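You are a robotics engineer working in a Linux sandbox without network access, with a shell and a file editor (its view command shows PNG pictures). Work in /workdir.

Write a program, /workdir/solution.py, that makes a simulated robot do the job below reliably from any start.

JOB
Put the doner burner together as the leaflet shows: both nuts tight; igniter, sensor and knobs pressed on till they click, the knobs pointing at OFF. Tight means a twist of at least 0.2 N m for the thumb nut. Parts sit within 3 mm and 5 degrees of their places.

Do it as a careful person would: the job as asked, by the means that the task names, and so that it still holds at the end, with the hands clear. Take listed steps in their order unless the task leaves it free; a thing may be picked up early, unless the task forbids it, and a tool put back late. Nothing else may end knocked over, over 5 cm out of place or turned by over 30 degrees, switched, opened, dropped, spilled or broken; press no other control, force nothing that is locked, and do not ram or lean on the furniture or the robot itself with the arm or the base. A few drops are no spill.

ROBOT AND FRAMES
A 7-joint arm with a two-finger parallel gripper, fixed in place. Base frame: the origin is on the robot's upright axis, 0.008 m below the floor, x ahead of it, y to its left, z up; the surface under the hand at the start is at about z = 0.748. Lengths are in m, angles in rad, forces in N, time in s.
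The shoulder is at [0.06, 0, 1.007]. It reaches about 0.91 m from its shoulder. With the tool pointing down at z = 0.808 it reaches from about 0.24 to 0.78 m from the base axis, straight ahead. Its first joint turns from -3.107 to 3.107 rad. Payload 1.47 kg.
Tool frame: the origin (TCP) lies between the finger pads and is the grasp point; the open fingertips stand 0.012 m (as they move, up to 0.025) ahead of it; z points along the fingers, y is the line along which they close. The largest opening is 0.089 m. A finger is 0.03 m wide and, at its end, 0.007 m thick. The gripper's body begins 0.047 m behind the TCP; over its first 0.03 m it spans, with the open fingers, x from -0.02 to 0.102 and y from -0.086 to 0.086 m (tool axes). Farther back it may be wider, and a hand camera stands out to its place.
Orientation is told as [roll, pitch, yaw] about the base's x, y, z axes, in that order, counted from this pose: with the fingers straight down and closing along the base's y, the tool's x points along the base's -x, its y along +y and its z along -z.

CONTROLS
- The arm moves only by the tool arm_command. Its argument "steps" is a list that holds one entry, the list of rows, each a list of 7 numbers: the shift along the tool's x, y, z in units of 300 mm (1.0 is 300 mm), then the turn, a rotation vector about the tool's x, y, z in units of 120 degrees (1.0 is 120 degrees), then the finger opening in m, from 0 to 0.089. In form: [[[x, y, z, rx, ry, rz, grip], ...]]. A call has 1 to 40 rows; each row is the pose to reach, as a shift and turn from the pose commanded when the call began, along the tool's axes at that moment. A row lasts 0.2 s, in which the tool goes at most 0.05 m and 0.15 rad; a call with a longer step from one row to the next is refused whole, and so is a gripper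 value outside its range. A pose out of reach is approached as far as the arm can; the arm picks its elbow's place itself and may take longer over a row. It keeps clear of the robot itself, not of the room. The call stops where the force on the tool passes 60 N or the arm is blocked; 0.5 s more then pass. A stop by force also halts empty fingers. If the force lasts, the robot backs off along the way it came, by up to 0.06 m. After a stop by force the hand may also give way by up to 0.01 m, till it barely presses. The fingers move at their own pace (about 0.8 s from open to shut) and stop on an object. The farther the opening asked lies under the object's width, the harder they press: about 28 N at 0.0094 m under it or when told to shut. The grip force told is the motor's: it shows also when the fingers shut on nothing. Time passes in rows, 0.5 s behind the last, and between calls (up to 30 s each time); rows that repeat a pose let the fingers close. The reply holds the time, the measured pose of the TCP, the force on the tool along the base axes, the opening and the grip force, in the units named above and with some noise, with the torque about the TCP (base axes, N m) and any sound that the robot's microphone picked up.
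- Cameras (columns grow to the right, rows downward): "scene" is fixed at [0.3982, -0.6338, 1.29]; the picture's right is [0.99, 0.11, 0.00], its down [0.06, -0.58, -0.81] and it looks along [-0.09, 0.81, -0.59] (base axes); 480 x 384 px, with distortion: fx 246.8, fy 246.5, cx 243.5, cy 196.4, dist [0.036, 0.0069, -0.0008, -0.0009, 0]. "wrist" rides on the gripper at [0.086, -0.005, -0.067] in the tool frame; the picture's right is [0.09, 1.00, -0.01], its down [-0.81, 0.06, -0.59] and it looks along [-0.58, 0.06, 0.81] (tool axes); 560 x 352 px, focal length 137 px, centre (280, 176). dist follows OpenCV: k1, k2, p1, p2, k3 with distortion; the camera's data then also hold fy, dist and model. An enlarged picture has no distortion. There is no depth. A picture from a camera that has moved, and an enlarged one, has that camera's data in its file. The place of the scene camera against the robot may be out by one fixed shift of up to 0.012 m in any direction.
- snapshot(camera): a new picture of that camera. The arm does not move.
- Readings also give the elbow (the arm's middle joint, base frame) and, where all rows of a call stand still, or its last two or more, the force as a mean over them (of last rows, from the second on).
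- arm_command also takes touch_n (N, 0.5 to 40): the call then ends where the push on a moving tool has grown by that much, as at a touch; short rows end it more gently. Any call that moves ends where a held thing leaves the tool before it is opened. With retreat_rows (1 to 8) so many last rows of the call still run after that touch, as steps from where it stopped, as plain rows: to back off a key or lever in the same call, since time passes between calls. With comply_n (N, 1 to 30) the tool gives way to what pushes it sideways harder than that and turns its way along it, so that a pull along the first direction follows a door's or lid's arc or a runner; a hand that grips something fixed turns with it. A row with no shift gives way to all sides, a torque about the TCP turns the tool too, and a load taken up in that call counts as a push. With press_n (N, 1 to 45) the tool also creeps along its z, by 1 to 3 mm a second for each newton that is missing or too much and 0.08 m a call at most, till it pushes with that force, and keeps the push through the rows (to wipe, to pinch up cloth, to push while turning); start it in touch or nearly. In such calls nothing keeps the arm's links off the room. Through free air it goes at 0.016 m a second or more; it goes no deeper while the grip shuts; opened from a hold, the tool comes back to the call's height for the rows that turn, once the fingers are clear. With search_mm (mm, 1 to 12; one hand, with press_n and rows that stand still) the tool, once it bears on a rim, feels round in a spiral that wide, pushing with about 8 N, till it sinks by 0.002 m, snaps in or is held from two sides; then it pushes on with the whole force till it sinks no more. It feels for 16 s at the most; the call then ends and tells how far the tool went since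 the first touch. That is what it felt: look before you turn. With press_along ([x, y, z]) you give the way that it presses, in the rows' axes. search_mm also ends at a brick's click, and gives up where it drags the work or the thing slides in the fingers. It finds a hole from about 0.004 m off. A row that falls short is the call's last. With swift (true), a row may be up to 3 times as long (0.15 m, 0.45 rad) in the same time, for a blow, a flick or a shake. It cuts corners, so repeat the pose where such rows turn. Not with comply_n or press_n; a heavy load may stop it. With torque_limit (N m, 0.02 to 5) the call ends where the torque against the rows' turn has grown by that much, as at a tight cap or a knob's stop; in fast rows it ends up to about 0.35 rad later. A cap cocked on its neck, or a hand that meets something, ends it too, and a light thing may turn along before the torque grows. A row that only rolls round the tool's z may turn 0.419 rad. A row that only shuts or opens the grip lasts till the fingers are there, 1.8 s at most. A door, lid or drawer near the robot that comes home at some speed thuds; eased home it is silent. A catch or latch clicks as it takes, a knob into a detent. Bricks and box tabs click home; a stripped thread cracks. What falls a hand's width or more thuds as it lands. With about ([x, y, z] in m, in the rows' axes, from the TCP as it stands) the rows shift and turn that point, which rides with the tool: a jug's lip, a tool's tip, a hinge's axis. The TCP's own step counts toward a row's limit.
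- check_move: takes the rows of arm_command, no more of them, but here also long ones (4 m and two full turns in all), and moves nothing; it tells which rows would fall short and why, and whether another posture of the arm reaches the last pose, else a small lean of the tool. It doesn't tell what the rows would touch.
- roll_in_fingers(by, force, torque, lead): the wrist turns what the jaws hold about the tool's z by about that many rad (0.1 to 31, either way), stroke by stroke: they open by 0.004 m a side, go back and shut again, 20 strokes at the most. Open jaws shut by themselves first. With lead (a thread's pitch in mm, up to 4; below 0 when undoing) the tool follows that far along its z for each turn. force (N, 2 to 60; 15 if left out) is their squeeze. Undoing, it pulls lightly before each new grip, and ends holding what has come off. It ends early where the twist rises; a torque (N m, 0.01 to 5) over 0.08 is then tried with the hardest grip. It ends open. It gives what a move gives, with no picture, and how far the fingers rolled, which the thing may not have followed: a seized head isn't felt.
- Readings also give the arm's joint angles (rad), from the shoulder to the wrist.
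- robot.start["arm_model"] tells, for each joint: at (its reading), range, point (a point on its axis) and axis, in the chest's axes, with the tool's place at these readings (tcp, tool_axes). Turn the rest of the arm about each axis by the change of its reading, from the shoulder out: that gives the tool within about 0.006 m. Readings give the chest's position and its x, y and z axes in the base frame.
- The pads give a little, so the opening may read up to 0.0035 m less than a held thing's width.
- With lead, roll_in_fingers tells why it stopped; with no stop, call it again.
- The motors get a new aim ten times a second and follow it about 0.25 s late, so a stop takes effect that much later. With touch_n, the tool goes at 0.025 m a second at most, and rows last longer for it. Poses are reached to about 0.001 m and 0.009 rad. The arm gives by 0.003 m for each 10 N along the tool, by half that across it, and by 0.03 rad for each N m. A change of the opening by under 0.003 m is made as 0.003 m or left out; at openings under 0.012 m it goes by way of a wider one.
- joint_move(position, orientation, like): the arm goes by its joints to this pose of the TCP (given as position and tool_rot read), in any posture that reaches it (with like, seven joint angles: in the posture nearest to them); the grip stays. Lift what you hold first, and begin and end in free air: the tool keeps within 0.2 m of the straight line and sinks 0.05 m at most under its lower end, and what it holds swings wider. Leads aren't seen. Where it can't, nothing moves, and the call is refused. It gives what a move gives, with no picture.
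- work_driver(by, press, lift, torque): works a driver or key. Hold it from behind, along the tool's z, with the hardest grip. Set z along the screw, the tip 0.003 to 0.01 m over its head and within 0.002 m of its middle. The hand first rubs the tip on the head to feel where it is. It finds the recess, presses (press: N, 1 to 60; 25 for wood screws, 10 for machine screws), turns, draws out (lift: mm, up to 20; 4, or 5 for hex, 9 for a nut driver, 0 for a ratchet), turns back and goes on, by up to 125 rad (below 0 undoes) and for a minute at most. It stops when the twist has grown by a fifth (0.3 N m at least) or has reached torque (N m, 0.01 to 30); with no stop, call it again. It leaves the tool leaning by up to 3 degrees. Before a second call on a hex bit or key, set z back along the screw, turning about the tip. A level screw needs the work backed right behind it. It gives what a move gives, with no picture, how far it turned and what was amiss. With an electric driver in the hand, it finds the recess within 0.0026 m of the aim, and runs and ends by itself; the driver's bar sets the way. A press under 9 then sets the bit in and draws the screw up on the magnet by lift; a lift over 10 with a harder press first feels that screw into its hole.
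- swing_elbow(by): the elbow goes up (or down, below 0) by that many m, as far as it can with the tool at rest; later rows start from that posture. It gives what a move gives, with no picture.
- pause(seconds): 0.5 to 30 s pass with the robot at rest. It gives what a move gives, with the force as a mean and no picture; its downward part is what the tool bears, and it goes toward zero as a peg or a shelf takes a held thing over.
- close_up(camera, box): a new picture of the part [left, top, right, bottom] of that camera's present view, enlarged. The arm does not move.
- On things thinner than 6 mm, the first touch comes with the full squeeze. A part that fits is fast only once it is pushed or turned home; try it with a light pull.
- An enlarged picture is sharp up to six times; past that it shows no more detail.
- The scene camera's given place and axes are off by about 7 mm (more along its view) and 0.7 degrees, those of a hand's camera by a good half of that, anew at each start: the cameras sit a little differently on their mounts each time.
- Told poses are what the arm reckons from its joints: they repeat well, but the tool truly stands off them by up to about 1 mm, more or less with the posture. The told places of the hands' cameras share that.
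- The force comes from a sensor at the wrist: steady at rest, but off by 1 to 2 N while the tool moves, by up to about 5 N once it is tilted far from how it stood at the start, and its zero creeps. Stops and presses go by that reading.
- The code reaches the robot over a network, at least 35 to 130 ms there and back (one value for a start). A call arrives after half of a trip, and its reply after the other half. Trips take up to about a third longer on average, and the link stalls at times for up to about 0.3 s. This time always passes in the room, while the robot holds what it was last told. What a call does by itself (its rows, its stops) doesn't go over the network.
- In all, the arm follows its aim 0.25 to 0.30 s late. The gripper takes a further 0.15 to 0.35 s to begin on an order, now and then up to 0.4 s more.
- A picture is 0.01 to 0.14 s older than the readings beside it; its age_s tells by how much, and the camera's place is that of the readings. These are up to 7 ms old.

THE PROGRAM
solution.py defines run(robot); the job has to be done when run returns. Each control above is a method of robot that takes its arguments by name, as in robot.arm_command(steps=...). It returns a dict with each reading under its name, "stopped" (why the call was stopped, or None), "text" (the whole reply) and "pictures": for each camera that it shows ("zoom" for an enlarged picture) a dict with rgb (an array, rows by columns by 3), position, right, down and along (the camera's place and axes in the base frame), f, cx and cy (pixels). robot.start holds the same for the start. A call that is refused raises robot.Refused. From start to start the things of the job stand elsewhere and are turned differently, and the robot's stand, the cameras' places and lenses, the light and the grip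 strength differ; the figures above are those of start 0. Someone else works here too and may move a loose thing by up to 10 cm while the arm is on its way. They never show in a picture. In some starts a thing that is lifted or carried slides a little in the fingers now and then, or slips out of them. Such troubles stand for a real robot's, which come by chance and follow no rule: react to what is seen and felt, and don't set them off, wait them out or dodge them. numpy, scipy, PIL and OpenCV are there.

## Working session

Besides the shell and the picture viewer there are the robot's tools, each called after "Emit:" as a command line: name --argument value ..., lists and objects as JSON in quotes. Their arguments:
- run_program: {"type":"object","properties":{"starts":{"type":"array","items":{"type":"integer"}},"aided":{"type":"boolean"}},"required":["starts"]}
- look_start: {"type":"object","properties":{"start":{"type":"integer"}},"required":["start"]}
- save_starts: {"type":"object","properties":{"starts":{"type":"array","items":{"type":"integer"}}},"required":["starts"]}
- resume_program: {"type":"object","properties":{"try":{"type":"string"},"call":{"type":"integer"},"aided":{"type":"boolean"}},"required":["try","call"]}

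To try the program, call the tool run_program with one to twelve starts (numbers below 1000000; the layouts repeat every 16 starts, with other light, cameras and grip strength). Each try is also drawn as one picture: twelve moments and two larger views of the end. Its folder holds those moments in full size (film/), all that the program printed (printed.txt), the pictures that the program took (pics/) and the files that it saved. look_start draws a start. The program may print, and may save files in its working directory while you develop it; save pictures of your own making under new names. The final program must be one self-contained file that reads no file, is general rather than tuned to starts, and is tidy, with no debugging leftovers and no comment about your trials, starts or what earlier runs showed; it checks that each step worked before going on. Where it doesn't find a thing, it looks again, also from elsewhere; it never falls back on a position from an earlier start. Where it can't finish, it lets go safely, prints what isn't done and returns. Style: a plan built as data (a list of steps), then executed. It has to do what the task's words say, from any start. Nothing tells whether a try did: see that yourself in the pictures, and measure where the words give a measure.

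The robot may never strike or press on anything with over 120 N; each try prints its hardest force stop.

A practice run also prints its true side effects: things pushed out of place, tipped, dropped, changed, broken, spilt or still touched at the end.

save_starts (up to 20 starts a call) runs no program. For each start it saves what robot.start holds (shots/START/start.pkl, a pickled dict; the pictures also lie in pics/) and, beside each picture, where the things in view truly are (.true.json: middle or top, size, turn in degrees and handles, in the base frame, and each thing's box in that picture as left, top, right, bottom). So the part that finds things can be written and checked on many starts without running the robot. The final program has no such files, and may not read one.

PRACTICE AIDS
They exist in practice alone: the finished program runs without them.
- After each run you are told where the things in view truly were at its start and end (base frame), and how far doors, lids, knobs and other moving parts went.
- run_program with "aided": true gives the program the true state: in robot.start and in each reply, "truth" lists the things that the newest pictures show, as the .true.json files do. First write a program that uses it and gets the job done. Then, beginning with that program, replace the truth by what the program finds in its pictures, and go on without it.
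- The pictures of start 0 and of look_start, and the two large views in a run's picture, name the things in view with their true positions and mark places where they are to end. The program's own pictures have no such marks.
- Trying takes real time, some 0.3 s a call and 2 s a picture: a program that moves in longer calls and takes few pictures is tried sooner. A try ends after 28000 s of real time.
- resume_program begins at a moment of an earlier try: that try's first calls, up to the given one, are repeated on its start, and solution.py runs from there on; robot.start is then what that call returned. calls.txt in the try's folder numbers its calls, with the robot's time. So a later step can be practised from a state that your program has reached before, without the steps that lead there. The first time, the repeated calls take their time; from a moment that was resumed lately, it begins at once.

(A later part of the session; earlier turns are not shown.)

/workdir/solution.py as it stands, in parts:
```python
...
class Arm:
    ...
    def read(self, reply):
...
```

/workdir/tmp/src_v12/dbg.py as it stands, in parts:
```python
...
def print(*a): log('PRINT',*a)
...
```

View /workdir/runs/050_start327/film.png

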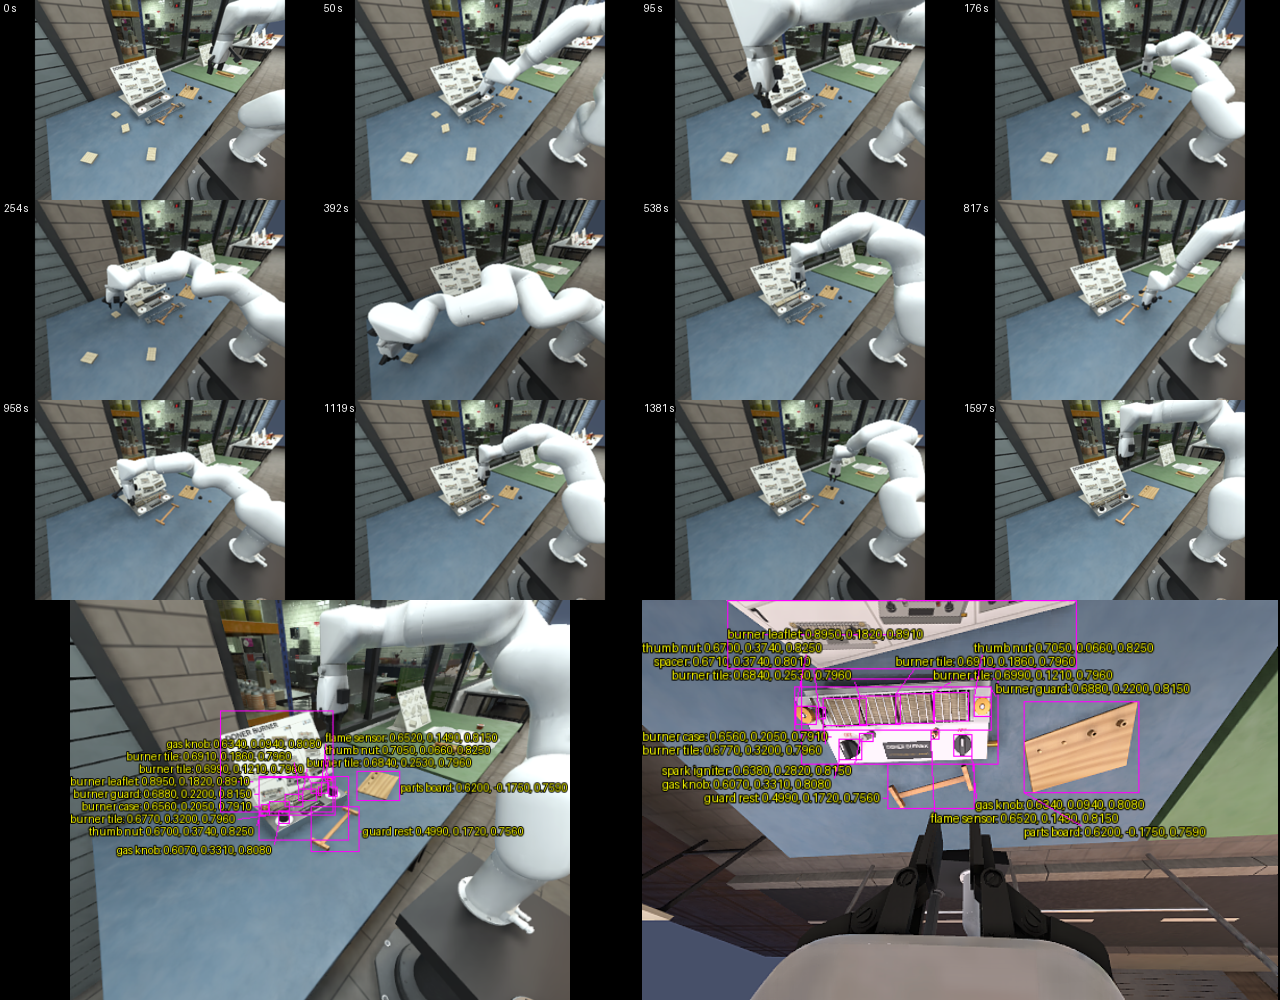

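```bash
cd /workdir && cat > tmp/fin50.py <<'E'
import numpy as np
# case0, case, tiles x4, guard, nuts x2, knobs x2, igniter, sensor, spacer   (x y z yaw) in mm/deg
T={
324:"678 143 788 -88;677 144 788 -87;714 123 794 -87;717 52 794 -87;710 192 794 -87;707 264 794 93;712 158 813 93;720 -6 825 0;703 321 825 0;634 280 807 -87;646 28 807 -87;663 226 814 0;670 85 814 0;704 321 798 0",
325:"630 -271 786 -106;629 -270 786 -106;655 -300 791 -106;692 -170 791 74;636 -366 791 -106;673 -236 791 -106;665 -267 810 -106;621 -419 820 0;708 -117 820 0;565 -366 803 -106;632 -133 803 -106;641 -191 810 0;604 -321 810 0;708 -118 795 0",
326:"678 138 793 -80;678 138 793 -80;693 265 799 -80;730 48 799 -80;718 120 799 100;706 192 799 100;712 156 819 100;740 -11 830 0;683 323 830 0;660 15 812 -81;617 272 812 -80;653 220 820 0;677 76 820 0;684 323 803 0",
327:"656 205 791 -84;656 205 791 -84;699 121 796 96;684 253 796 -84;691 186 796 -83;677 320 796 97;688 220 815 -84;705 66 825 0;670 374 825 0;634 94 808 -84;607 331 808 -84;638 282 815 0;652 149 815 0;671 374 801 0",
328:"725 194 792 -73;722 193 792 -72;721 310 798 108;781 118 798 107;740 247 798 108;761 182 798 -72;752 214 817 -72;704 363 827 0;798 65 827 0;649 309 810 -73;722 79 810 -73;689 266 817 0;730 137 817 0;704 364 802 0",
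329:"709 38 793 -92;709 39 793 -92;741 -55 799 -92;746 84 799 88;748 154 799 -92;744 15 799 -92;745 49 818 -92;739 -112 829 0;750 210 829 0;678 176 811 -92;670 -72 811 -92;702 120 819 0;697 -19 819 0;751 210 803 0",
330:"723 26 778 -85;723 26 778 -85;762 6 784 95;750 151 784 -85;755 78 784 95;767 -69 784 -85;759 42 804 -85;745 210 816 0;772 -127 816 0;674 165 797 -86;695 -95 797 -85;706 110 805 0;717 -35 805 0;745 210 789 0",
331:"649 99 777 -64;649 99 777 -64;659 159 783 116;691 94 783 116;723 29 783 116;628 222 783 -64;675 127 803 -64;602 275 814 0;749 -24 814 0;667 -22 796 -63;553 208 796 -63;602 170 803 0;666 41 803 0;602 276 787 0",
332:"698 -90 784 -84;698 -90 784 -84;744 -184 790 -85;723 34 790 -84;736 -110 790 95;730 -38 790 -84;734 -73 810 96;717 93 822 0;749 -242 822 0;672 -211 803 -85;647 48 803 -85;680 -7 811 0;694 -151 811 0;717 93 795 0",
333:"655 205 785 -90;655 205 785 -90;690 326 791 -90;691 111 791 90;691 182 791 90;691 254 791 90;690 217 811 -90;690 51 822 0;691 384 822 0;618 89 804 -90;618 346 804 -90;644 290 812 0;644 146 812 0;690 385 796 0",
334:"700 169 791 -72;695 167 791 -74;696 291 796 106;735 155 796 -74;716 223 796 -74;755 87 796 -74;725 188 816 -74;770 32 827 0;680 345 827 0;691 47 809 -74;621 290 809 -74;662 244 817 0;701 108 817 0;680 346 801 0",
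335:"701 -66 781 -80;699 -69 781 -80;750 -152 786 -80;725 -18 786 -79;712 49 786 -80;737 -84 786 100;730 -50 805 -79;759 -206 815 0;702 104 815 0;640 56 798 -80;685 -184 798 -80;675 8 805 0;700 -126 805 0;702 104 790 0"}
kinds=['tile']*4+['guard']+['nut']*2+['knob']*2+['igniter','sensor','spacer']
P=dict(tile=[-105+35j,-35+35j,35+35j,105+35j],guard=[35j],nut=[-162+35j,162+35j],spacer=[-162+35j,162+35j],knob=[-125-36j,125-36j],igniter=[-70-10j],sensor=[70-10j])
for s,t in T.items():
    A=np.array([r.split() for r in t.split(';')],float); c0,c,A=A[0],A[1],A[2:]
    z=(A[:,0]-c[0]+1j*(A[:,1]-c[1]))*np.exp(-1j*np.radians(c[3]))
    w=np.array([min(P[k],key=lambda p:abs(p-12-q)) for k,q in zip(kinds,z)])-12
    a=(np.conj(w)@z)/(np.conj(w)@w); e=abs(z-a*w)
    yaw=[abs((A[i,3]-c[3]+h)%(2*h)-h) for i,h in [(0,90),(1,90),(2,90),(3,90),(4,90),(7,180),(8,180)]]
    print(s,'scale %.3f'%abs(a),'worst off %.1f mm (%s)'%(e.max(),kinds[e.argmax()]),'worst turn %d deg'%max(yaw),'heights/scale',((A[:,2]-c[2])/abs(a)).round(0).astype(int),'case moved %.1f mm %d deg'%(np.hypot(*(c-c0)[:2]),abs(c[3]-c0[3])))
E
python3 tmp/fin50.py; python3 - <<'E'
import glob,cv2,os,numpy as np
ims=[]
for d in sorted(glob.glob('/workdir/runs/050_*')):
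    f=sorted(glob.glob(d+'/pics/*_zoom.png'),key=lambda f:int(os.path.basename(f).split('_')[0]))
    im=cv2.imread(d+'/film.png')[600:900,640:1180]
    cv2.putText(im,d[-3:],(5,290),0,0.8,(255,255,255),2); ims.append(im)
cv2.imwrite('/workdir/tmp/o.png',np.vstack([np.hstack(ims[i:i+3]) for i in range(0,12,3)]))
E
```

```text
324 scale 1.010 worst off 1.1 mm (tile) worst turn 0 deg heights/scale [ 6  6  6  6 25 37 37 19 19 26 26 10] case moved 1.4 mm 1 deg
325 scale 0.968 worst off 1.2 mm (guard) worst turn 0 deg heights/scale [ 5  5  5  5 25 35 35 18 18 25 25  9] case moved 1.4 mm 0 deg
326 scale 1.044 worst off 1.0 mm (sensor) worst turn 1 deg heights/scale [ 6  6  6  6 25 35 35 18 18 26 26 10] case moved 0.0 mm 0 deg
327 scale 0.955 worst off 1.1 mm (tile) worst turn 1 deg heights/scale [ 5  5  5  5 25 36 36 18 18 25 25 10] case moved 0.0 mm 0 deg
328 scale 0.965 worst off 1.3 mm (guard) worst turn 1 deg heights/scale [ 6  6  6  6 26 36 36 19 19 26 26 10] case moved 3.2 mm 1 deg
329 scale 0.994 worst off 1.1 mm (spacer) worst turn 0 deg heights/scale [ 6  6  6  6 25 36 36 18 18 26 26 10] case moved 1.0 mm 0 deg
330 scale 1.044 worst off 1.2 mm (tile) worst turn 1 deg heights/scale [ 6  6  6  6 25 36 36 18 18 26 26 11] case moved 0.0 mm 0 deg
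331 scale 1.028 worst off 1.3 mm (guard) worst turn 1 deg heights/scale [ 6  6  6  6 25 36 36 18 18 25 25 10] case moved 0.0 mm 0 deg
332 scale 1.039 worst off 1.5 mm (guard) worst turn 1 deg heights/scale [ 6  6  6  6 25 37 37 18 18 26 26 11] case moved 0.0 mm 0 deg
333 scale 1.028 worst off 1.6 mm (tile) worst turn 0 deg heights/scale [ 6  6  6  6 25 36 36 18 18 26 26 11] case moved 0.0 mm 0 deg
334 scale 1.010 worst off 1.2 mm (nut) worst turn 0 deg heights/scale [ 5  5  5  5 25 36 36 18 18 26 26 10] case moved 5.4 mm 2 deg
335 scale 0.975 worst off 1.3 mm (guard) worst turn 1 deg heights/scale [ 5  5  5  5 25 35 35 17 17 25 25  9] case moved 3.6 mm 0 deg
```

View /workdir/tmp/o.png

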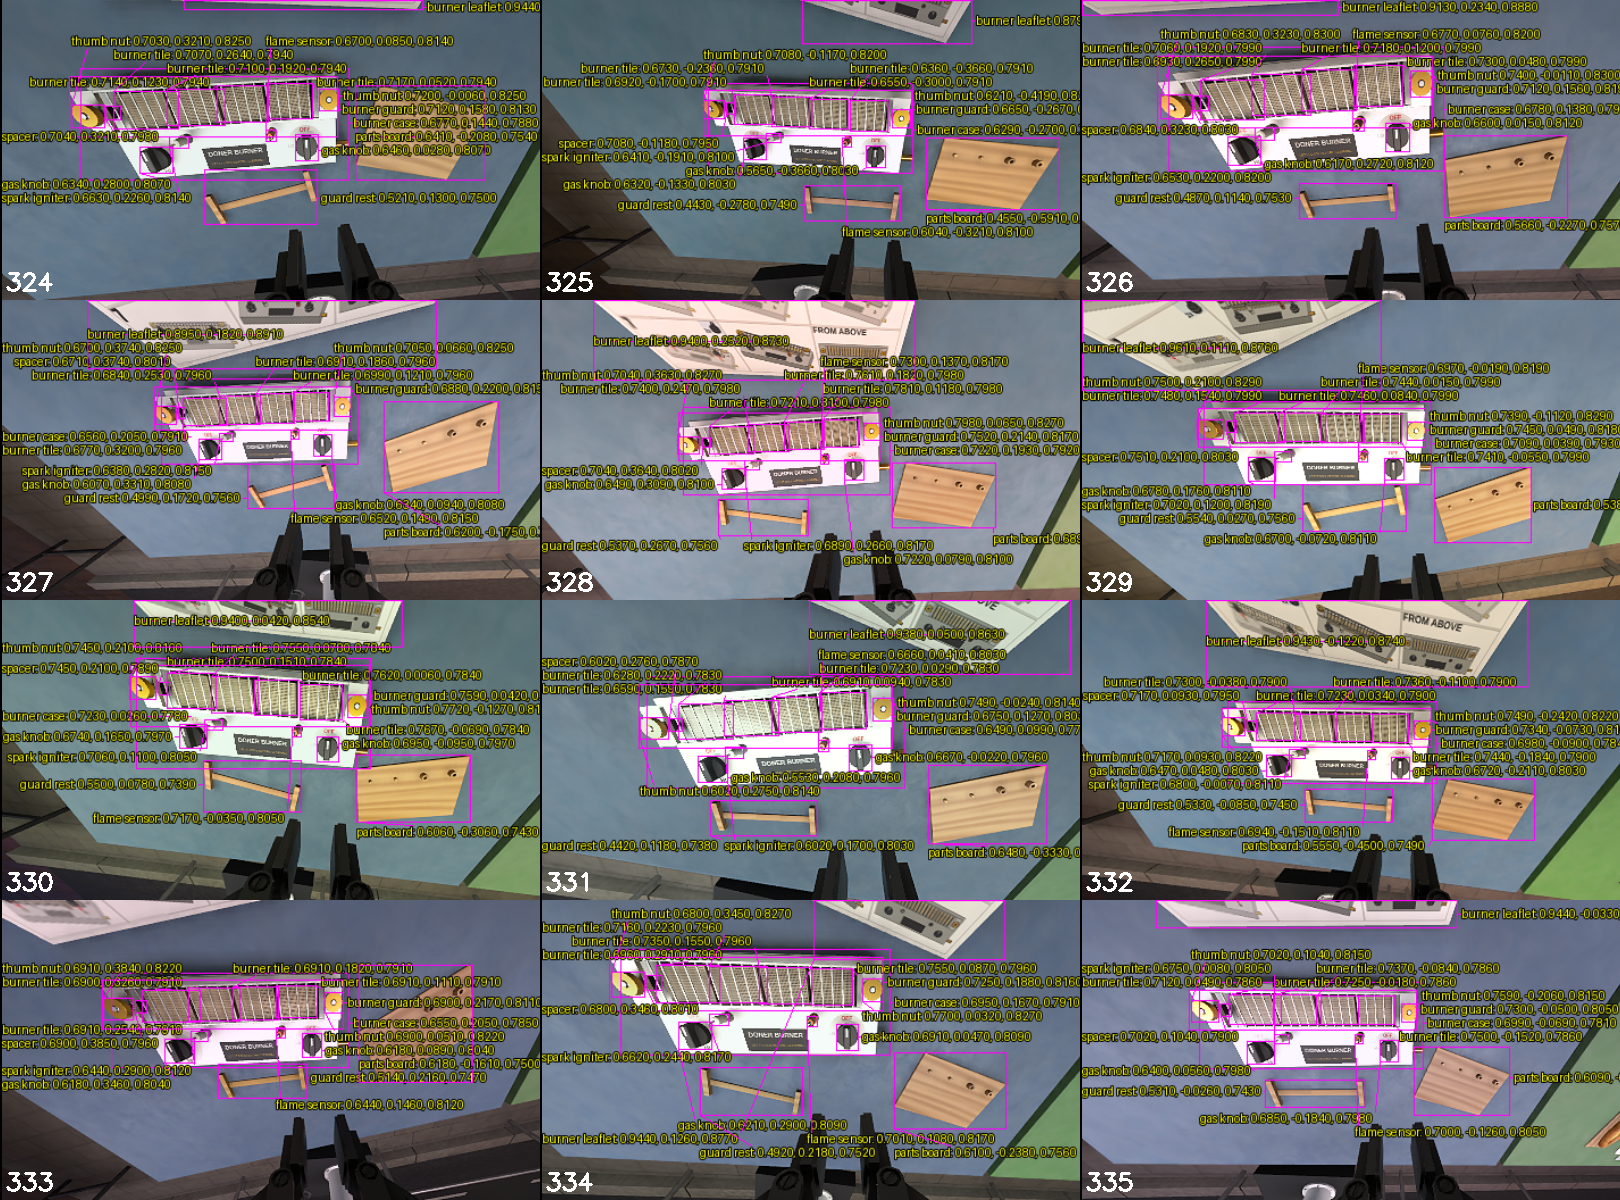

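Emit:
run_program --starts '[900000,900001,900002,900003,77704,77706,77711,4101,4103,4105,4109,4110]' --aided false

```text
start 900000: the program ran to its end; ended at 1461 s after 901 calls; force stops 0; side effects: none; picture: runs/051_start900000/film.png
truly, at the start (base frame, m): burner case middle [0.644, 0.073, 0.79], turned -98.0 degrees; burner tile middle [0.332, 0.197, 0.754], turned 71.0 degrees; burner tile middle [0.359, 0.438, 0.754], turned -8.0 degrees; burner tile middle [0.586, 0.398, 0.754], turned -162.0 degrees; burner tile middle [0.519, 0.446, 0.754], turned 31.0 degrees; burner guard middle [0.483, 0.131, 0.766], turned -83.0 degrees; spacer middle [0.496, -0.077, 0.758], turned -118.0 degrees; spacer middle [0.779, 0.026, 0.758], turned 4.0 degrees; thumb nut middle [0.748, -0.321, 0.754], turned 58.0 degrees; gas knob middle [0.54, -0.276, 0.769], turned -105.0 degrees; spark igniter middle [0.623, -0.317, 0.779], turned -154.0 degrees; thumb nut middle [0.405, -0.324, 0.754], turned -178.0 degrees; gas knob middle [0.576, -0.343, 0.769], turned -19.0 degrees; flame sensor middle [0.641, -0.277, 0.779], turned -18.0 degrees; guard rest middle [0.467, 0.154, 0.755], turned -66.0 degrees; parts board middle [0.585, -0.248, 0.758], turned -71.0 degrees
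truly, at the end (base frame, m): burner case middle [0.644, 0.073, 0.79], turned -98.0 degrees; burner tile middle [0.692, 0.179, 0.796], turned 82.0 degrees; burner tile middle [0.683, 0.112, 0.796], turned 82.0 degrees; burner tile middle [0.674, 0.047, 0.796], turned -98.0 degrees; burner tile middle [0.665, -0.019, 0.796], turned 83.0 degrees; burner guard middle [0.678, 0.08, 0.814], turned -98.0 degrees; spacer middle [0.699, 0.232, 0.8], turned -22.0 degrees; thumb nut middle [0.699, 0.232, 0.825], turned 168.0 degrees; gas knob middle [0.628, 0.206, 0.808], turned -98.0 degrees; spark igniter middle [0.645, 0.151, 0.815], turned -117.0 degrees; thumb nut middle [0.657, -0.073, 0.825], turned -83.0 degrees; gas knob middle [0.595, -0.029, 0.808], turned -97.0 degrees; flame sensor middle [0.627, 0.019, 0.815], turned 19.0 degrees; parts board middle [0.585, -0.248, 0.758], turned -71.0 degrees; guard rest middle [0.467, 0.154, 0.755], turned -66.0 degrees; burner leaflet middle [0.882, 0.184, 0.883], turned -79.0 degrees
The burner is put together.

start 900001: the program ran to its end; ended at 1639 s after 990 calls; force stops 0; side effects: none; picture: runs/051_start900001/film.png
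truly, at the start (base frame, m): burner case middle [0.653, 0.353, 0.779], turned -88.0 degrees; burner tile middle [0.37, 0.539, 0.743], turned 109.0 degrees; burner tile middle [0.25, 0.558, 0.743], turned -46.0 degrees; burner tile middle [0.461, 0.592, 0.743], turned -130.0 degrees; burner tile middle [0.284, 0.317, 0.743], turned 132.0 degrees; burner guard middle [0.498, 0.238, 0.755], turned -85.0 degrees; spacer middle [0.449, 0.097, 0.747], turned 6.0 degrees; spacer middle [0.428, 0.137, 0.747], turned -36.0 degrees; thumb nut middle [0.495, -0.123, 0.743], turned 59.0 degrees; gas knob middle [0.581, -0.068, 0.757], turned -107.0 degrees; spark igniter middle [0.678, -0.118, 0.768], turned -22.0 degrees; thumb nut middle [0.751, 0.019, 0.743], turned -85.0 degrees; gas knob middle [0.737, -0.086, 0.75], turned -21.0 degrees; flame sensor middle [0.658, -0.076, 0.768], turned -64.0 degrees; guard rest middle [0.511, 0.247, 0.744], turned -78.0 degrees; parts board middle [0.614, -0.089, 0.747], turned -59.0 degrees
truly, at the end (base frame, m): burner case middle [0.653, 0.353, 0.779], turned -88.0 degrees; burner tile middle [0.687, 0.332, 0.784], turned 92.0 degrees; burner tile middle [0.689, 0.267, 0.784], turned -87.0 degrees; burner tile middle [0.681, 0.463, 0.784], turned -87.0 degrees; burner tile middle [0.683, 0.398, 0.784], turned 92.0 degrees; burner guard middle [0.685, 0.365, 0.802], turned -88.0 degrees; spacer middle [0.678, 0.517, 0.788], turned -51.0 degrees; thumb nut middle [0.679, 0.517, 0.813], turned 119.0 degrees; gas knob middle [0.614, 0.479, 0.796], turned -87.0 degrees; spark igniter middle [0.64, 0.429, 0.803], turned 26.0 degrees; thumb nut middle [0.692, 0.213, 0.813], turned -99.0 degrees; gas knob middle [0.624, 0.245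, 0.796], turned -88.0 degrees; flame sensor middle [0.646, 0.298, 0.803], turned -31.0 degrees; guard rest middle [0.511, 0.247, 0.744], turned -78.0 degrees; burner leaflet middle [0.92, 0.239, 0.88], turned -73.0 degrees
The burner is put together.

start 900002: the program ran to its end; ended at 1614 s after 1055 calls; force stops 0; side effects: none; picture: runs/051_start900002/film.png
truly, at the start (base frame, m): burner case middle [0.676, -0.073, 0.786], turned -114.0 degrees; burner tile middle [0.802, 0.209, 0.745], turned -75.0 degrees; burner tile middle [0.682, 0.259, 0.745], turned 68.0 degrees; burner tile middle [0.454, 0.054, 0.745], turned 118.0 degrees; burner tile middle [0.408, 0.22, 0.745], turned 1.0 degrees; burner guard middle [0.52, 0.03, 0.756], turned 66.0 degrees; spacer middle [0.494, -0.58, 0.75], turned 85.0 degrees; spacer middle [0.417, -0.151, 0.75], turned -106.0 degrees; thumb nut middle [0.485, -0.456, 0.754], turned 28.0 degrees; gas knob middle [0.429, -0.359, 0.761], turned 130.0 degrees; spark igniter middle [0.538, -0.398, 0.773], turned 173.0 degrees; thumb nut middle [0.63, -0.338, 0.745], turned 138.0 degrees; gas knob middle [0.272, -0.366, 0.753], turned -113.0 degrees; flame sensor middle [0.53, -0.459, 0.773], turned -173.0 degrees; guard rest middle [0.54, 0.02, 0.745], turned -109.0 degrees; parts board middle [0.507, -0.371, 0.75], turned -108.0 degrees
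truly, at the end (base frame, m): burner case middle [0.676, -0.073, 0.786], turned -114.0 degrees; burner tile middle [0.731, -0.043, 0.792], turned -114.0 degrees; burner tile middle [0.67, -0.178, 0.792], turned 66.0 degrees; burner tile middle [0.7, -0.111, 0.792], turned -114.0 degrees; burner tile middle [0.762, 0.026, 0.792], turned 66.0 degrees; burner guard middle [0.716, -0.077, 0.812], turned 66.0 degrees; spacer middle [0.786, 0.08, 0.796], turned -179.0 degrees; spacer middle [0.645, -0.235, 0.796], turned 170.0 degrees; thumb nut middle [0.644, -0.234, 0.824], turned -37.0 degrees; gas knob middle [0.592, -0.167, 0.805], turned -114.0 degrees; spark igniter middle [0.703, 0.011, 0.813], turned -137.0 degrees; thumb nut middle [0.787, 0.081, 0.824], turned 120.0 degrees; gas knob middle [0.701, 0.076, 0.805], turned -114.0 degrees; flame sensor middle [0.641, -0.125, 0.813], turned -137.0 degrees; guard rest middle [0.54, 0.02, 0.745], turned -110.0 degrees; parts board middle [0.507, -0.371, 0.75], turned -108.0 degrees
knob 2: the arm was stopped (stopped in row 4: the held thing left the tool; the commanded pose is now the measured one)
knob 2: the arm was stopped (stopped in row 5: the held thing left the tool; the commanded pose is now the measured one)
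The burner is put together.

start 900003: the program ran to its end; ended at 1439 s after 899 calls; force stops 0; side effects: none; picture: runs/051_start900003/film.png
truly, at the start (base frame, m): burner case middle [0.673, -0.03, 0.794], turned -86.0 degrees; burner tile middle [0.684, 0.238, 0.755], turned 22.0 degrees; burner tile middle [0.324, 0.369, 0.755], turned 171.0 degrees; burner tile middle [0.426, 0.393, 0.755], turned -137.0 degrees; burner tile middle [0.514, 0.265, 0.755], turned -121.0 degrees; burner guard middle [0.413, -0.043, 0.766], turned 107.0 degrees; spacer middle [0.354, -0.281, 0.76], turned -52.0 degrees; spacer middle [0.591, -0.316, 0.768], turned -127.0 degrees; thumb nut middle [0.699, -0.526, 0.756], turned 103.0 degrees; gas knob middle [0.466, -0.349, 0.767], turned 177.0 degrees; spark igniter middle [0.613, -0.378, 0.782], turned 108.0 degrees; thumb nut middle [0.479, -0.249, 0.756], turned -1.0 degrees; gas knob middle [0.589, -0.424, 0.771], turned -57.0 degrees; flame sensor middle [0.629, -0.474, 0.782], turned -63.0 degrees; guard rest middle [0.435, -0.028, 0.756], turned -68.0 degrees; parts board middle [0.571, -0.385, 0.76], turned -76.0 degrees
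truly, at the end (base frame, m): burner case middle [0.671, -0.03, 0.794], turned -85.0 degrees; burner tile middle [0.714, -0.12, 0.799], turned -85.0 degrees; burner tile middle [0.697, 0.09, 0.799], turned -86.0 degrees; burner tile middle [0.703, 0.02, 0.799], turned 95.0 degrees; burner tile middle [0.708, -0.05, 0.799], turned 95.0 degrees; burner guard middle [0.706, -0.015, 0.819], turned 95.0 degrees; spacer middle [0.693, 0.147, 0.804], turned -4.0 degrees; thumb nut middle [0.719, -0.178, 0.83], turned -90.0 degrees; gas knob middle [0.645, -0.147, 0.812], turned -85.0 degrees; spark igniter middle [0.655, 0.051, 0.819], turned 124.0 degrees; thumb nut middle [0.692, 0.147, 0.83], turned -163.0 degrees; gas knob middle [0.624, 0.104, 0.812], turned -85.0 degrees; flame sensor middle [0.666, -0.089, 0.819], turned -24.0 degrees; burner leaflet middle [0.87, -0.003, 0.878], turned -88.0 degrees; guard rest middle [0.435, -0.027, 0.756], turned -68.0 degrees; parts board middle [0.571, -0.385, 0.76], turned -76.0 degrees
The burner is put together.

start 77704: the program ran to its end; ended at 1655 s after 1032 calls; force stops 0; side effects: none; picture: runs/051_start77704/film.png
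truly, at the start (base frame, m): burner case middle [0.725, 0.194, 0.792], turned -73.0 degrees; burner tile middle [0.438, 0.471, 0.755], turned -44.0 degrees; burner tile middle [0.682, 0.459, 0.755], turned -125.0 degrees; burner tile middle [0.344, 0.226, 0.755], turned 30.0 degrees; burner tile middle [0.467, 0.629, 0.755], turned 122.0 degrees; burner guard middle [0.517, 0.263, 0.766], turned -96.0 degrees; spacer middle [0.523, -0.252, 0.76], turned 158.0 degrees; spacer middle [0.62, -0.015, 0.76], turned -13.0 degrees; thumb nut middle [0.744, -0.092, 0.764], turned -104.0 degrees; gas knob middle [0.55, -0.112, 0.763], turned -166.0 degrees; thumb nut middle [0.835, -0.109, 0.756], turned -124.0 degrees; gas knob middle [0.627, -0.259, 0.77], turned 16.0 degrees
truly, at the end (base frame, m): burner case middle [0.724, 0.194, 0.792], turned -73.0 degrees; burner tile middle [0.724, 0.311, 0.798], turned 107.0 degrees; burner tile middle [0.762, 0.183, 0.798], turned 107.0 degrees; burner tile middle [0.743, 0.247, 0.798], turned 107.0 degrees; burner tile middle [0.782, 0.118, 0.798], turned -73.0 degrees; burner guard middle [0.754, 0.214, 0.817], turned -73.0 degrees; spacer middle [0.709, 0.365, 0.802], turned -156.0 degrees; thumb nut middle [0.709, 0.365, 0.827], turned -137.0 degrees; gas knob middle [0.653, 0.311, 0.81], turned -73.0 degrees; spark igniter middle [0.692, 0.267, 0.817], turned -15.0 degrees; thumb nut middle [0.798, 0.066, 0.827], turned -171.0 degrees; gas knob middle [0.722, 0.08, 0.81], turned -73.0 degrees; flame sensor middle [0.731, 0.138, 0.817], turned 126.0 degrees; burner leaflet middle [0.94, 0.253, 0.873], turned -78.0 degrees; parts board middle [0.689, -0.153, 0.76], turned -85.0 degrees; guard rest middle [0.537, 0.266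, 0.756], turned -86.0 degrees
spacer 1: the fingers did not get hold of the spacer
The burner is put together.

start 77706: the program ran to its end; ended at 1561 s after 1038 calls; force stops 0; side effects: none; picture: runs/051_start77706/film.png
truly, at the start (base frame, m): burner case middle [0.723, 0.026, 0.778], turned -85.0 degrees; burner tile middle [0.592, 0.542, 0.738], turned -160.0 degrees; burner tile middle [0.763, 0.371, 0.738], turned -91.0 degrees; burner tile middle [0.444, 0.381, 0.738], turned -8.0 degrees; burner tile middle [0.629, 0.341, 0.738], turned -35.0 degrees; burner guard middle [0.55, 0.078, 0.75], turned 83.0 degrees; spacer middle [0.503, -0.153, 0.743], turned -39.0 degrees; spacer middle [0.382, -0.31, 0.743], turned 161.0 degrees; thumb nut middle [0.759, -0.297, 0.739], turned -57.0 degrees; gas knob middle [0.624, -0.366, 0.754], turned -52.0 degrees; spark igniter middle [0.687, -0.369, 0.766], turned 158.0 degrees; thumb nut middle [0.594, -0.256, 0.747], turned -117.0 degrees; gas knob middle [0.549, -0.477, 0.746], turned 153.0 degrees; flame sensor middle [0.67, -0.304, 0.766], turned -55.0 degrees
truly, at the end (base frame, m): burner case middle [0.722, 0.026, 0.778], turned -85.0 degrees; burner tile middle [0.749, 0.152, 0.784], turned -85.0 degrees; burner tile middle [0.755, 0.078, 0.784], turned -85.0 degrees; burner tile middle [0.761, 0.006, 0.784], turned -85.0 degrees; burner tile middle [0.767, -0.068, 0.784], turned -85.0 degrees; burner guard middle [0.758, 0.043, 0.804], turned -85.0 degrees; spacer middle [0.744, 0.21, 0.789], turned -150.0 degrees; thumb nut middle [0.743, 0.21, 0.816], turned -4.0 degrees; gas knob middle [0.673, 0.166, 0.797], turned -85.0 degrees; spark igniter middle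 [0.705, 0.111, 0.805], turned -167.0 degrees; thumb nut middle [0.772, -0.126, 0.816], turned -105.0 degrees; gas knob middle [0.695, -0.094, 0.797], turned -85.0 degrees; flame sensor middle [0.717, -0.035, 0.805], turned -35.0 degrees; burner leaflet middle [0.94, 0.042, 0.854], turned -87.0 degrees; guard rest middle [0.55, 0.078, 0.739], turned -97.0 degrees; parts board middle [0.606, -0.306, 0.743], turned -73.0 degrees
spacer 2: the fingers did not get hold of the spacer
knob 2: the arm was stopped (stopped in row 10: the held thing left the tool; the commanded pose is now the measured one)
The burner is put together.

start 77711: the program ran to its end; ended at 1553 s after 954 calls; force stops 0; side effects: none; picture: runs/051_start77711/film.png
truly, at the start (base frame, m): burner case middle [0.701, -0.066, 0.781], turned -80.0 degrees; burner tile middle [0.548, 0.196, 0.743], turned 69.0 degrees; burner tile middle [0.33, 0.118, 0.743], turned -14.0 degrees; burner tile middle [0.556, 0.43, 0.743], turned 60.0 degrees; burner tile middle [0.654, 0.291, 0.743], turned 158.0 degrees; burner guard middle [0.54, -0.052, 0.754], turned -94.0 degrees; spacer middle [0.522, -0.26, 0.747], turned 67.0 degrees; spacer middle [0.474, -0.363, 0.747], turned -80.0 degrees; thumb nut middle [0.467, -0.2, 0.744], turned 175.0 degrees; gas knob middle [0.579, -0.428, 0.758], turned -96.0 degrees; spark igniter middle [0.631, -0.462, 0.769], turned -47.0 degrees; thumb nut middle [0.363, -0.038, 0.744], turned -2.0 degrees; gas knob middle [0.351, -0.461, 0.75], turned -8.0 degrees; flame sensor middle [0.66, -0.424, 0.769], turned -137.0 degrees; parts board middle [0.609, -0.4, 0.747], turned -99.0 degrees; guard rest middle [0.531, -0.027, 0.743],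 turned -81.0 degrees
truly, at the end (base frame, m): burner case middle [0.701, -0.066, 0.781], turned -80.0 degrees; burner tile middle [0.726, -0.015, 0.786], turned -80.0 degrees; burner tile middle [0.714, 0.051, 0.786], turned -80.0 degrees; burner tile middle [0.739, -0.082, 0.786], turned -80.0 degrees; burner tile middle [0.75, -0.15, 0.786], turned 100.0 degrees; burner guard middle [0.733, -0.049, 0.805], turned -80.0 degrees; spacer middle [0.705, 0.107, 0.79], turned 91.0 degrees; thumb nut middle [0.704, 0.106, 0.815], turned 2.0 degrees; gas knob middle [0.643, 0.059, 0.798], turned -80.0 degrees; spark igniter middle [0.677, 0.011, 0.805], turned -7.0 degrees; thumb nut middle [0.76, -0.204, 0.815], turned 86.0 degrees; gas knob middle [0.686, -0.181, 0.798], turned -80.0 degrees; flame sensor middle [0.701, -0.124, 0.805], turned -111.0 degrees; burner leaflet middle [0.944, -0.033, 0.867], turned -77.0 degrees; guard rest middle [0.531, -0.027, 0.743], turned -81.0 degrees; parts board middle [0.609, -0.4, 0.747], turned -99.0 degrees
tile 1: the tile slipped out of the fingers
The burner is put together.

start 4101: the program ran to its end; ended at 1455 s after 884 calls; force stops 0; side effects: none; picture: runs/051_start4101/film.png
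truly, at the start (base frame, m): burner case middle [0.63, -0.271, 0.786], turned -106.0 degrees; burner tile middle [0.742, 0.105, 0.748], turned 71.0 degrees; burner tile middle [0.41, -0.015, 0.748], turned -47.0 degrees; burner tile middle [0.708, 0.006, 0.748], turned -10.0 degrees; burner tile middle [0.511, -0.026, 0.748], turned -50.0 degrees; burner guard middle [0.453, -0.285, 0.759], turned 54.0 degrees; spacer middle [0.492, -0.518, 0.76], turned 146.0 degrees; spacer middle [0.426, -0.727, 0.753], turned -8.0 degrees; thumb nut middle [0.612, -0.51, 0.749], turned 66.0 degrees; gas knob middle [0.279, -0.405, 0.756], turned -144.0 degrees; spark igniter middle [0.472, -0.615, 0.774], turned 153.0 degrees; thumb nut middle [0.431, -0.489, 0.757], turned -10.0 degrees; gas knob middle [0.304, -0.657, 0.756], turned 108.0 degrees; flame sensor middle [0.482, -0.665, 0.774], turned -102.0 degrees; guard rest middle [0.443, -0.277, 0.749], turned -106.0 degrees
truly, at the end (base frame, m): burner case middle [0.63, -0.27, 0.786], turned -106.0 degrees; burner tile middle [0.657, -0.301, 0.791], turned -106.0 degrees; burner tile middle [0.676, -0.236, 0.791], turned -107.0 degrees; burner tile middle [0.637, -0.367, 0.791], turned -106.0 degrees; burner tile middle [0.694, -0.17, 0.791], turned 74.0 degrees; burner guard middle [0.666, -0.269, 0.81], turned -106.0 degrees; spacer middle [0.71, -0.118, 0.795], turned 159.0 degrees; thumb nut middle [0.71, -0.118, 0.82], turned 46.0 degrees; gas knob middle [0.566, -0.366, 0.803], turned -106.0 degrees; spark igniter middle [0.643, -0.192, 0.81], turned -164.0 degrees; thumb nut middle [0.622, -0.419, 0.82], turned -48.0 degrees; gas knob middle [0.633, -0.133, 0.803], turned -106.0 degrees; flame sensor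 middle [0.605, -0.322, 0.81], turned -72.0 degrees; guard rest middle [0.443, -0.277, 0.749], turned -106.0 degrees; burner leaflet middle [0.879, -0.374, 0.868], turned -117.0 degrees; parts board middle [0.455, -0.591, 0.753], turned -108.0 degrees
The burner is put together.

start 4103: the program ran to its end; ended at 1392 s after 917 calls; force stops 0; side effects: none; picture: runs/051_start4103/film.png
truly, at the start (base frame, m): burner case middle [0.656, 0.205, 0.791], turned -84.0 degrees; burner tile middle [0.473, 0.682, 0.754], turned 43.0 degrees; burner tile middle [0.709, 0.5, 0.754], turned -161.0 degrees; burner tile middle [0.31, 0.418, 0.754], turned -37.0 degrees; burner tile middle [0.547, 0.479, 0.754], turned -9.0 degrees; burner guard middle [0.507, 0.182, 0.767], turned -91.0 degrees; spacer middle [0.644, -0.034, 0.759], turned -124.0 degrees; spacer middle [0.778, -0.038, 0.759], turned 15.0 degrees; thumb nut middle [0.408, -0.205, 0.755], turned 69.0 degrees; gas knob middle [0.491, -0.183, 0.761], turned -140.0 degrees; spark igniter middle [0.671, -0.196, 0.78], turned 10.0 degrees; thumb nut middle [0.42, 0.116, 0.755], turned 6.0 degrees; gas knob middle [0.64, -0.231, 0.769], turned -50.0 degrees; flame sensor middle [0.713, -0.215, 0.78], turned 79.0 degrees; guard rest middle [0.499, 0.172, 0.756], turned -69.0 degrees
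truly, at the end (base frame, m): burner case middle [0.656, 0.205, 0.791], turned -84.0 degrees; burner tile middle [0.699, 0.121, 0.796], turned 96.0 degrees; burner tile middle [0.685, 0.253, 0.796], turned -83.0 degrees; burner tile middle [0.692, 0.187, 0.796], turned -83.0 degrees; burner tile middle [0.677, 0.32, 0.796], turned 96.0 degrees; burner guard middle [0.688, 0.22, 0.815], turned -84.0 degrees; spacer middle [0.67, 0.374, 0.801], turned -91.0 degrees; thumb nut middle [0.705, 0.066, 0.825], turned -51.0 degrees; gas knob middle [0.607, 0.331, 0.808], turned -83.0 degrees; spark igniter middle [0.638, 0.282, 0.815], turned 61.0 degrees; thumb nut middle [0.67, 0.374, 0.825], turned -134.0 degrees; gas knob middle [0.634, 0.094, 0.808], turned -84.0 degrees; flame sensor middle [0.653, 0.149, 0.815], turned 118.0 degrees; guard rest middle [0.499, 0.172, 0.756], turned -69.0 degrees; burner leaflet middle [0.895, 0.182, 0.891], turned -76.0 degrees; parts board middle [0.62, -0.175, 0.759], turned -65.0 degrees
The burner is put together.

start 4105: the program ran to its end; ended at 1432 s after 906 calls; force stops 0; side effects: none; picture: runs/051_start4105/film.png
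truly, at the start (base frame, m): burner case middle [0.709, 0.039, 0.793], turned -92.0 degrees; burner tile middle [0.519, 0.399, 0.755], turned 79.0 degrees; burner tile middle [0.385, 0.11, 0.755], turned 13.0 degrees; burner tile middle [0.511, 0.263, 0.755], turned 142.0 degrees; burner tile middle [0.629, 0.405, 0.755], turned -86.0 degrees; burner guard middle [0.535, 0.022, 0.767], turned 113.0 degrees; spacer middle [0.439, -0.005, 0.76], turned 130.0 degrees; spacer middle [0.724, -0.378, 0.76], turned -22.0 degrees; thumb nut middle [0.753, -0.258, 0.756], turned 45.0 degrees; gas knob middle [0.517, -0.254, 0.77], turned -168.0 degrees; spark igniter middle [0.595, -0.392, 0.782], turned -113.0 degrees; thumb nut middle [0.489, -0.012, 0.756], turned 118.0 degrees; gas knob middle [0.62, -0.462, 0.763], turned -117.0 degrees; flame sensor middle [0.597, -0.299, 0.782], turned 80.0 degrees; parts board middle [0.538, -0.302, 0.76], turned -71.0 degrees
truly, at the end (base frame, m): burner case middle [0.709, 0.039, 0.793], turned -92.0 degrees; burner tile middle [0.74, -0.055, 0.799], turned -92.0 degrees; burner tile middle [0.747, 0.154, 0.799], turned 88.0 degrees; burner tile middle [0.746, 0.084, 0.799], turned -92.0 degrees; burner tile middle [0.743, 0.015, 0.799], turned -92.0 degrees; burner guard middle [0.744, 0.05, 0.818], turned -92.0 degrees; spacer middle [0.75, 0.211, 0.803], turned 52.0 degrees; thumb nut middle [0.739, -0.111, 0.829], turned -168.0 degrees; gas knob middle [0.678, 0.176, 0.811], turned -92.0 degrees; spark igniter middle [0.702, 0.12, 0.819], turned -70.0 degrees; thumb nut middle [0.75, 0.21, 0.829], turned -94.0 degrees; gas knob middle [0.67, -0.072, 0.811], turned -92.0 degrees; flame sensor middle [0.697, -0.018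, 0.819], turned 107.0 degrees; guard rest middle [0.554, 0.027, 0.756], turned -80.0 degrees; parts board middle [0.538, -0.302, 0.76], turned -71.0 degrees; burner leaflet middle [0.961, 0.111, 0.876], turned -72.0 degrees
The burner is put together.

start 4109: the program ran to its end; ended at 1613 s after 1015 calls; force stops 0; side effects: none; picture: runs/051_start4109/film.png
truly, at the start (base frame, m): burner case middle [0.655, 0.205, 0.785], turned -90.0 degrees; burner tile middle [0.421, 0.466, 0.746], turned -171.0 degrees; burner tile middle [0.314, 0.566, 0.746], turned 135.0 degrees; burner tile middle [0.365, 0.213, 0.746], turned -49.0 degrees; burner tile middle [0.615, 0.531, 0.746], turned -48.0 degrees; burner guard middle [0.508, 0.222, 0.758], turned -94.0 degrees; spacer middle [0.505, -0.354, 0.75], turned 18.0 degrees; spacer middle [0.703, -0.069, 0.75], turned 68.0 degrees; thumb nut middle [0.592, -0.1, 0.755], turned -152.0 degrees; gas knob middle [0.463, -0.175, 0.754], turned -159.0 degrees; spark igniter middle [0.679, -0.228, 0.774], turned -115.0 degrees; thumb nut middle [0.86, -0.068, 0.746], turned -86.0 degrees; gas knob middle [0.591, -0.356, 0.754], turned -97.0 degrees; flame sensor middle [0.645, -0.177, 0.774], turned 49.0 degrees; guard rest middle [0.514, 0.216, 0.747], turned -86.0 degrees; parts board middle [0.618, -0.161, 0.75], turned -61.0 degrees
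truly, at the end (base frame, m): burner case middle [0.655, 0.205, 0.785], turned -90.0 degrees; burner tile middle [0.692, 0.326, 0.791], turned -90.0 degrees; burner tile middle [0.691, 0.11, 0.791], turned 90.0 degrees; burner tile middle [0.691, 0.181, 0.791], turned 90.0 degrees; burner tile middle [0.691, 0.254, 0.791], turned 90.0 degrees; burner guard middle [0.692, 0.217, 0.811], turned -90.0 degrees; spacer middle [0.692, 0.384, 0.796], turned 68.0 degrees; thumb nut middle [0.69, 0.051, 0.822], turned -107.0 degrees; gas knob middle [0.618, 0.346, 0.804], turned -90.0 degrees; spark igniter middle [0.645, 0.29, 0.812], turned -69.0 degrees; thumb nut middle [0.692, 0.384, 0.822], turned -39.0 degrees; gas knob middle [0.618, 0.089, 0.804], turned -90.0 degrees; flame sensor middle [0.644, 0.146, 0.812], turned 79.0 degrees; guard rest middle [0.514, 0.216, 0.747], turned -85.0 degrees; parts board middle [0.618, -0.161, 0.75], turned -61.0 degrees; burner leaflet middle [0.897, 0.308, 0.868], turned -82.0 degrees
spacer 1: the fingers did not get hold of the spacer
The burner is put together.

start 4110: the program ran to its end; ended at 1493 s after 945 calls; force stops 0; side effects: none; picture: runs/051_start4110/film.png
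truly, at the start (base frame, m): burner case middle [0.7, 0.169, 0.791], turned -72.0 degrees; burner tile middle [0.561, 0.454, 0.752], turned 101.0 degrees; burner tile middle [0.298, 0.396, 0.752], turned 51.0 degrees; burner tile middle [0.543, 0.586, 0.752], turned 178.0 degrees; burner tile middle [0.777, 0.412, 0.752], turned 78.0 degrees; burner guard middle [0.492, 0.218, 0.763], turned 89.0 degrees; spacer middle [0.758, -0.152, 0.756], turned 15.0 degrees; spacer middle [0.503, -0.281, 0.756], turned -125.0 degrees; thumb nut middle [0.835, -0.163, 0.752], turned 84.0 degrees; gas knob middle [0.562, -0.266, 0.768], turned -37.0 degrees; spark igniter middle [0.651, -0.299, 0.779], turned 148.0 degrees; thumb nut middle [0.392, -0.25, 0.752], turned 177.0 degrees; gas knob middle [0.494, -0.343, 0.76], turned 7.0 degrees; flame sensor middle [0.65, -0.239, 0.779], turned -3.0 degrees; parts board middle [0.61, -0.238, 0.756], turned -94.0 degrees
truly, at the end (base frame, m): burner case middle [0.699, 0.169, 0.791], turned -72.0 degrees; burner tile middle [0.696, 0.292, 0.796], turned 108.0 degrees; burner tile middle [0.74, 0.158, 0.796], turned -71.0 degrees; burner tile middle [0.718, 0.225, 0.796], turned -71.0 degrees; burner tile middle [0.763, 0.091, 0.796], turned -71.0 degrees; burner guard middle [0.728, 0.192, 0.816], turned -72.0 degrees; spacer middle [0.677, 0.347, 0.801], turned 48.0 degrees; thumb nut middle [0.677, 0.346, 0.827], turned 61.0 degrees; gas knob middle [0.701, 0.049, 0.809], turned -71.0 degrees; spark igniter middle [0.664, 0.244, 0.817], turned -164.0 degrees; thumb nut middle [0.781, 0.036, 0.827], turned 128.0 degrees; gas knob middle [0.621, 0.288, 0.809], turned -72.0 degrees; flame sensor middle [0.708, 0.11, 0.817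], turned 36.0 degrees; burner leaflet middle [0.944, 0.126, 0.877], turned -90.0 degrees; guard rest middle [0.491, 0.218, 0.752], turned -91.0 degrees; parts board middle [0.61, -0.238, 0.756], turned -94.0 degrees
tile 3: the arm was stopped (stopped in row 16: the held thing left the tool; the commanded pose is now the measured one)
The burner is put together.
```

```bash
cd /workdir && python3 - <<'E'
s=open('tmp/fin50.py').read()
i=s.index('T={'); j=s.index('kinds=')
T='''T={
900000:"644 73 790 -98;644 73 790 -98;692 179 796 82;683 112 796 82;674 47 796 -98;665 -19 796 83;678 80 814 -98;699 232 825 0;657 -73 825 0;628 206 808 -98;595 -29 808 -97;645 151 815 0;627 19 815 0;699 232 800 0",
900001:"653 353 779 -88;653 353 779 -88;687 332 784 92;689 267 784 -87;681 463 784 -87;683 398 784 92;685 365 802 -88;679 517 813 0;692 213 813 0;614 479 796 -87;624 245 796 -88;640 429 803 0;646 298 803 0;678 517 788 0",
900002:"676 -73 786 -114;676 -73 786 -114;731 -43 792 -114;670 -178 792 66;700 -111 792 -114;762 26 792 66;716 -77 812 66;644 -234 824 0;787 81 824 0;592 -167 805 -114;701 76 805 -114;703 11 813 0;641 -125 813 0;786 80 796 0",
900003:"673 -30 794 -86;671 -30 794 -85;714 -120 799 -85;697 90 799 -86;703 20 799 95;708 -50 799 95;706 -15 819 95;719 -178 830 0;692 147 830 0;645 -147 812 -85;624 104 812 -85;655 51 819 0;666 -89 819 0;693 147 804 0",
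77704:"725 194 792 -73;724 194 792 -73;724 311 798 107;762 183 798 107;743 247 798 107;782 118 798 -73;754 214 817 -73;709 365 827 0;798 66 827 0;653 311 810 -73;722 80 810 -73;692 267 817 0;731 138 817 0;709 365 802 0",
77706:"723 26 778 -85;722 26 778 -85;749 152 784 -85;755 78 784 -85;761 6 784 -85;767 -68 784 -85;758 43 804 -85;743 210 816 0;772 -126 816 0;673 166 797 -85;695 -94 797 -85;705 111 805 0;717 -35 805 0;744 210 789 0",
77711:"701 -66 781 -80;701 -66 781 -80;726 -15 786 -80;714 51 786 -80;739 -82 786 -80;750 -150 786 100;733 -49 805 -80;704 106 815 0;760 -204 815 0;643 59 798 -80;686 -181 798 -80;677 11 805 0;701 -124 805 0;705 107 790 0",
4101:"630 -271 786 -106;630 -270 786 -106;657 -301 791 -106;676 -236 791 -107;637 -367 791 -106;694 -170 791 74;666 -269 810 -106;710 -118 820 0;622 -419 820 0;566 -366 803 -106;633 -133 803 -106;643 -192 810 0;605 -322 810 0;710 -118 795 0",
4103:"656 205 791 -84;656 205 791 -84;699 121 796 96;685 253 796 -83;692 187 796 -83;677 320 796 96;688 220 815 -84;705 66 825 0;670 374 825 0;607 331 808 -83;634 94 808 -84;638 282 815 0;653 149 815 0;670 374 801 0",
4105:"709 39 793 -92;709 39 793 -92;740 -55 799 -92;747 154 799 88;746 84 799 -92;743 15 799 -92;744 50 818 -92;739 -111 829 0;750 210 829 0;678 176 811 -92;670 -72 811 -92;702 120 819 0;697 -18 819 0;750 211 803 0",
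4109:"655 205 785 -90;655 205 785 -90;692 326 791 -90;691 110 791 90;691 181 791 90;691 254 791 90;692 217 811 -90;690 51 822 0;692 384 822 0;618 346 804 -90;618 89 804 -90;645 290 812 0;644 146 812 0;692 384 796 0",
4110:"700 169 791 -72;699 169 791 -72;696 292 796 108;740 158 796 -71;718 225 796 -71;763 91 796 -71;728 192 816 -72;677 346 827 0;781 36 827 0;701 49 809 -71;621 288 809 -72;664 244 817 0;708 110 817 0;677 347 801 0"}
'''
exec(s[:i]+T+s[j:])
import glob,cv2
ims=[]
for d in sorted(glob.glob('/workdir/runs/051_*')):
    im=cv2.imread(d+'/film.png')[600:900,640:1180]
    cv2.putText(im,d.split('start')[-1],(5,290),0,0.8,(255,255,255),2); ims.append(im)
cv2.imwrite('/workdir/tmp/o.png',np.vstack([np.hstack(ims[i:i+3]) for i in range(0,12,3)]))
E
echo; md5sum solution.py runs/050_start324/solution.py runs/051_start4110/solution.py
cat runs/05[01]_*/printed.txt | sed -E 's/^[a-z]+( [0-9])?: //; s/row [0-9]+/row N/' | sort | uniq -c
echo "tries with a slip:"; grep -lE "left the tool|slipped" runs/05[01]_*/printed.txt | wc -l
grep -nEi "open\(|pickle|truth|\.load\(|imwrite|imread|debug|todo|trial|start [0-9]" solution.py; awk 'length>120' solution.py | wc -l
```

```text
900000 scale 0.949 worst off 0.8 mm (sensor) worst turn 1 deg heights/scale [ 6  6  6  6 25 37 37 19 19 26 26 11] case moved 0.0 mm 0 deg
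900001 scale 0.936 worst off 1.1 mm (nut) worst turn 1 deg heights/scale [ 5  5  5  5 25 36 36 18 18 26 26 10] case moved 0.0 mm 0 deg
900002 scale 1.066 worst off 1.1 mm (tile) worst turn 0 deg heights/scale [ 6  6  6  6 24 36 36 18 18 25 25  9] case moved 0.0 mm 0 deg
900003 scale 1.006 worst off 1.3 mm (knob) worst turn 1 deg heights/scale [ 5  5  5  5 25 36 36 18 18 25 25 10] case moved 2.0 mm 1 deg
77704 scale 0.964 worst off 1.2 mm (guard) worst turn 0 deg heights/scale [ 6  6  6  6 26 36 36 19 19 26 26 10] case moved 1.0 mm 0 deg
77706 scale 1.045 worst off 1.6 mm (guard) worst turn 0 deg heights/scale [ 6  6  6  6 25 36 36 18 18 26 26 11] case moved 1.0 mm 0 deg
77711 scale 0.973 worst off 1.2 mm (tile) worst turn 0 deg heights/scale [ 5  5  5  5 25 35 35 17 17 25 25  9] case moved 0.0 mm 0 deg
4101 scale 0.970 worst off 1.0 mm (igniter) worst turn 1 deg heights/scale [ 5  5  5  5 25 35 35 18 18 25 25  9] case moved 1.0 mm 0 deg
4103 scale 0.955 worst off 0.9 mm (tile) worst turn 1 deg heights/scale [ 5  5  5  5 25 36 36 18 18 25 25 10] case moved 0.0 mm 0 deg
4105 scale 0.993 worst off 0.8 mm (tile) worst turn 0 deg heights/scale [ 6  6  6  6 25 36 36 18 18 26 26 10] case moved 0.0 mm 0 deg
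4109 scale 1.029 worst off 0.9 mm (guard) worst turn 0 deg heights/scale [ 6  6  6  6 25 36 36 18 18 26 26 11] case moved 0.0 mm 0 deg
4110 scale 1.009 worst off 0.9 mm (tile) worst turn 1 deg heights/scale [ 5  5  5  5 25 36 36 18 18 26 26 10] case moved 1.0 mm 0 deg

532d3080c9a8d928219d921d3ebb2816  solution.py
532d3080c9a8d928219d921d3ebb2816  runs/050_start324/solution.py
532d3080c9a8d928219d921d3ebb2816  runs/051_start4110/solution.py
     24 The burner is put together.
      9 the arm was stopped (stopped in row N: the held thing left the tool; the commanded pose is now the measured one)
      1 the fingers did not get hold of the knob
      3 the fingers did not get hold of the spacer
      1 the fingers did not get hold of the tile
      1 the knob is no longer where it was
      1 the tile slipped out of the fingers
tries with a slip:
7
1554:        lowest = min(body.bottom for body in self.load(tool))
1566:                   for tool in poses_between(start, end, 0.02) for body in self.load(tool)):
0
```

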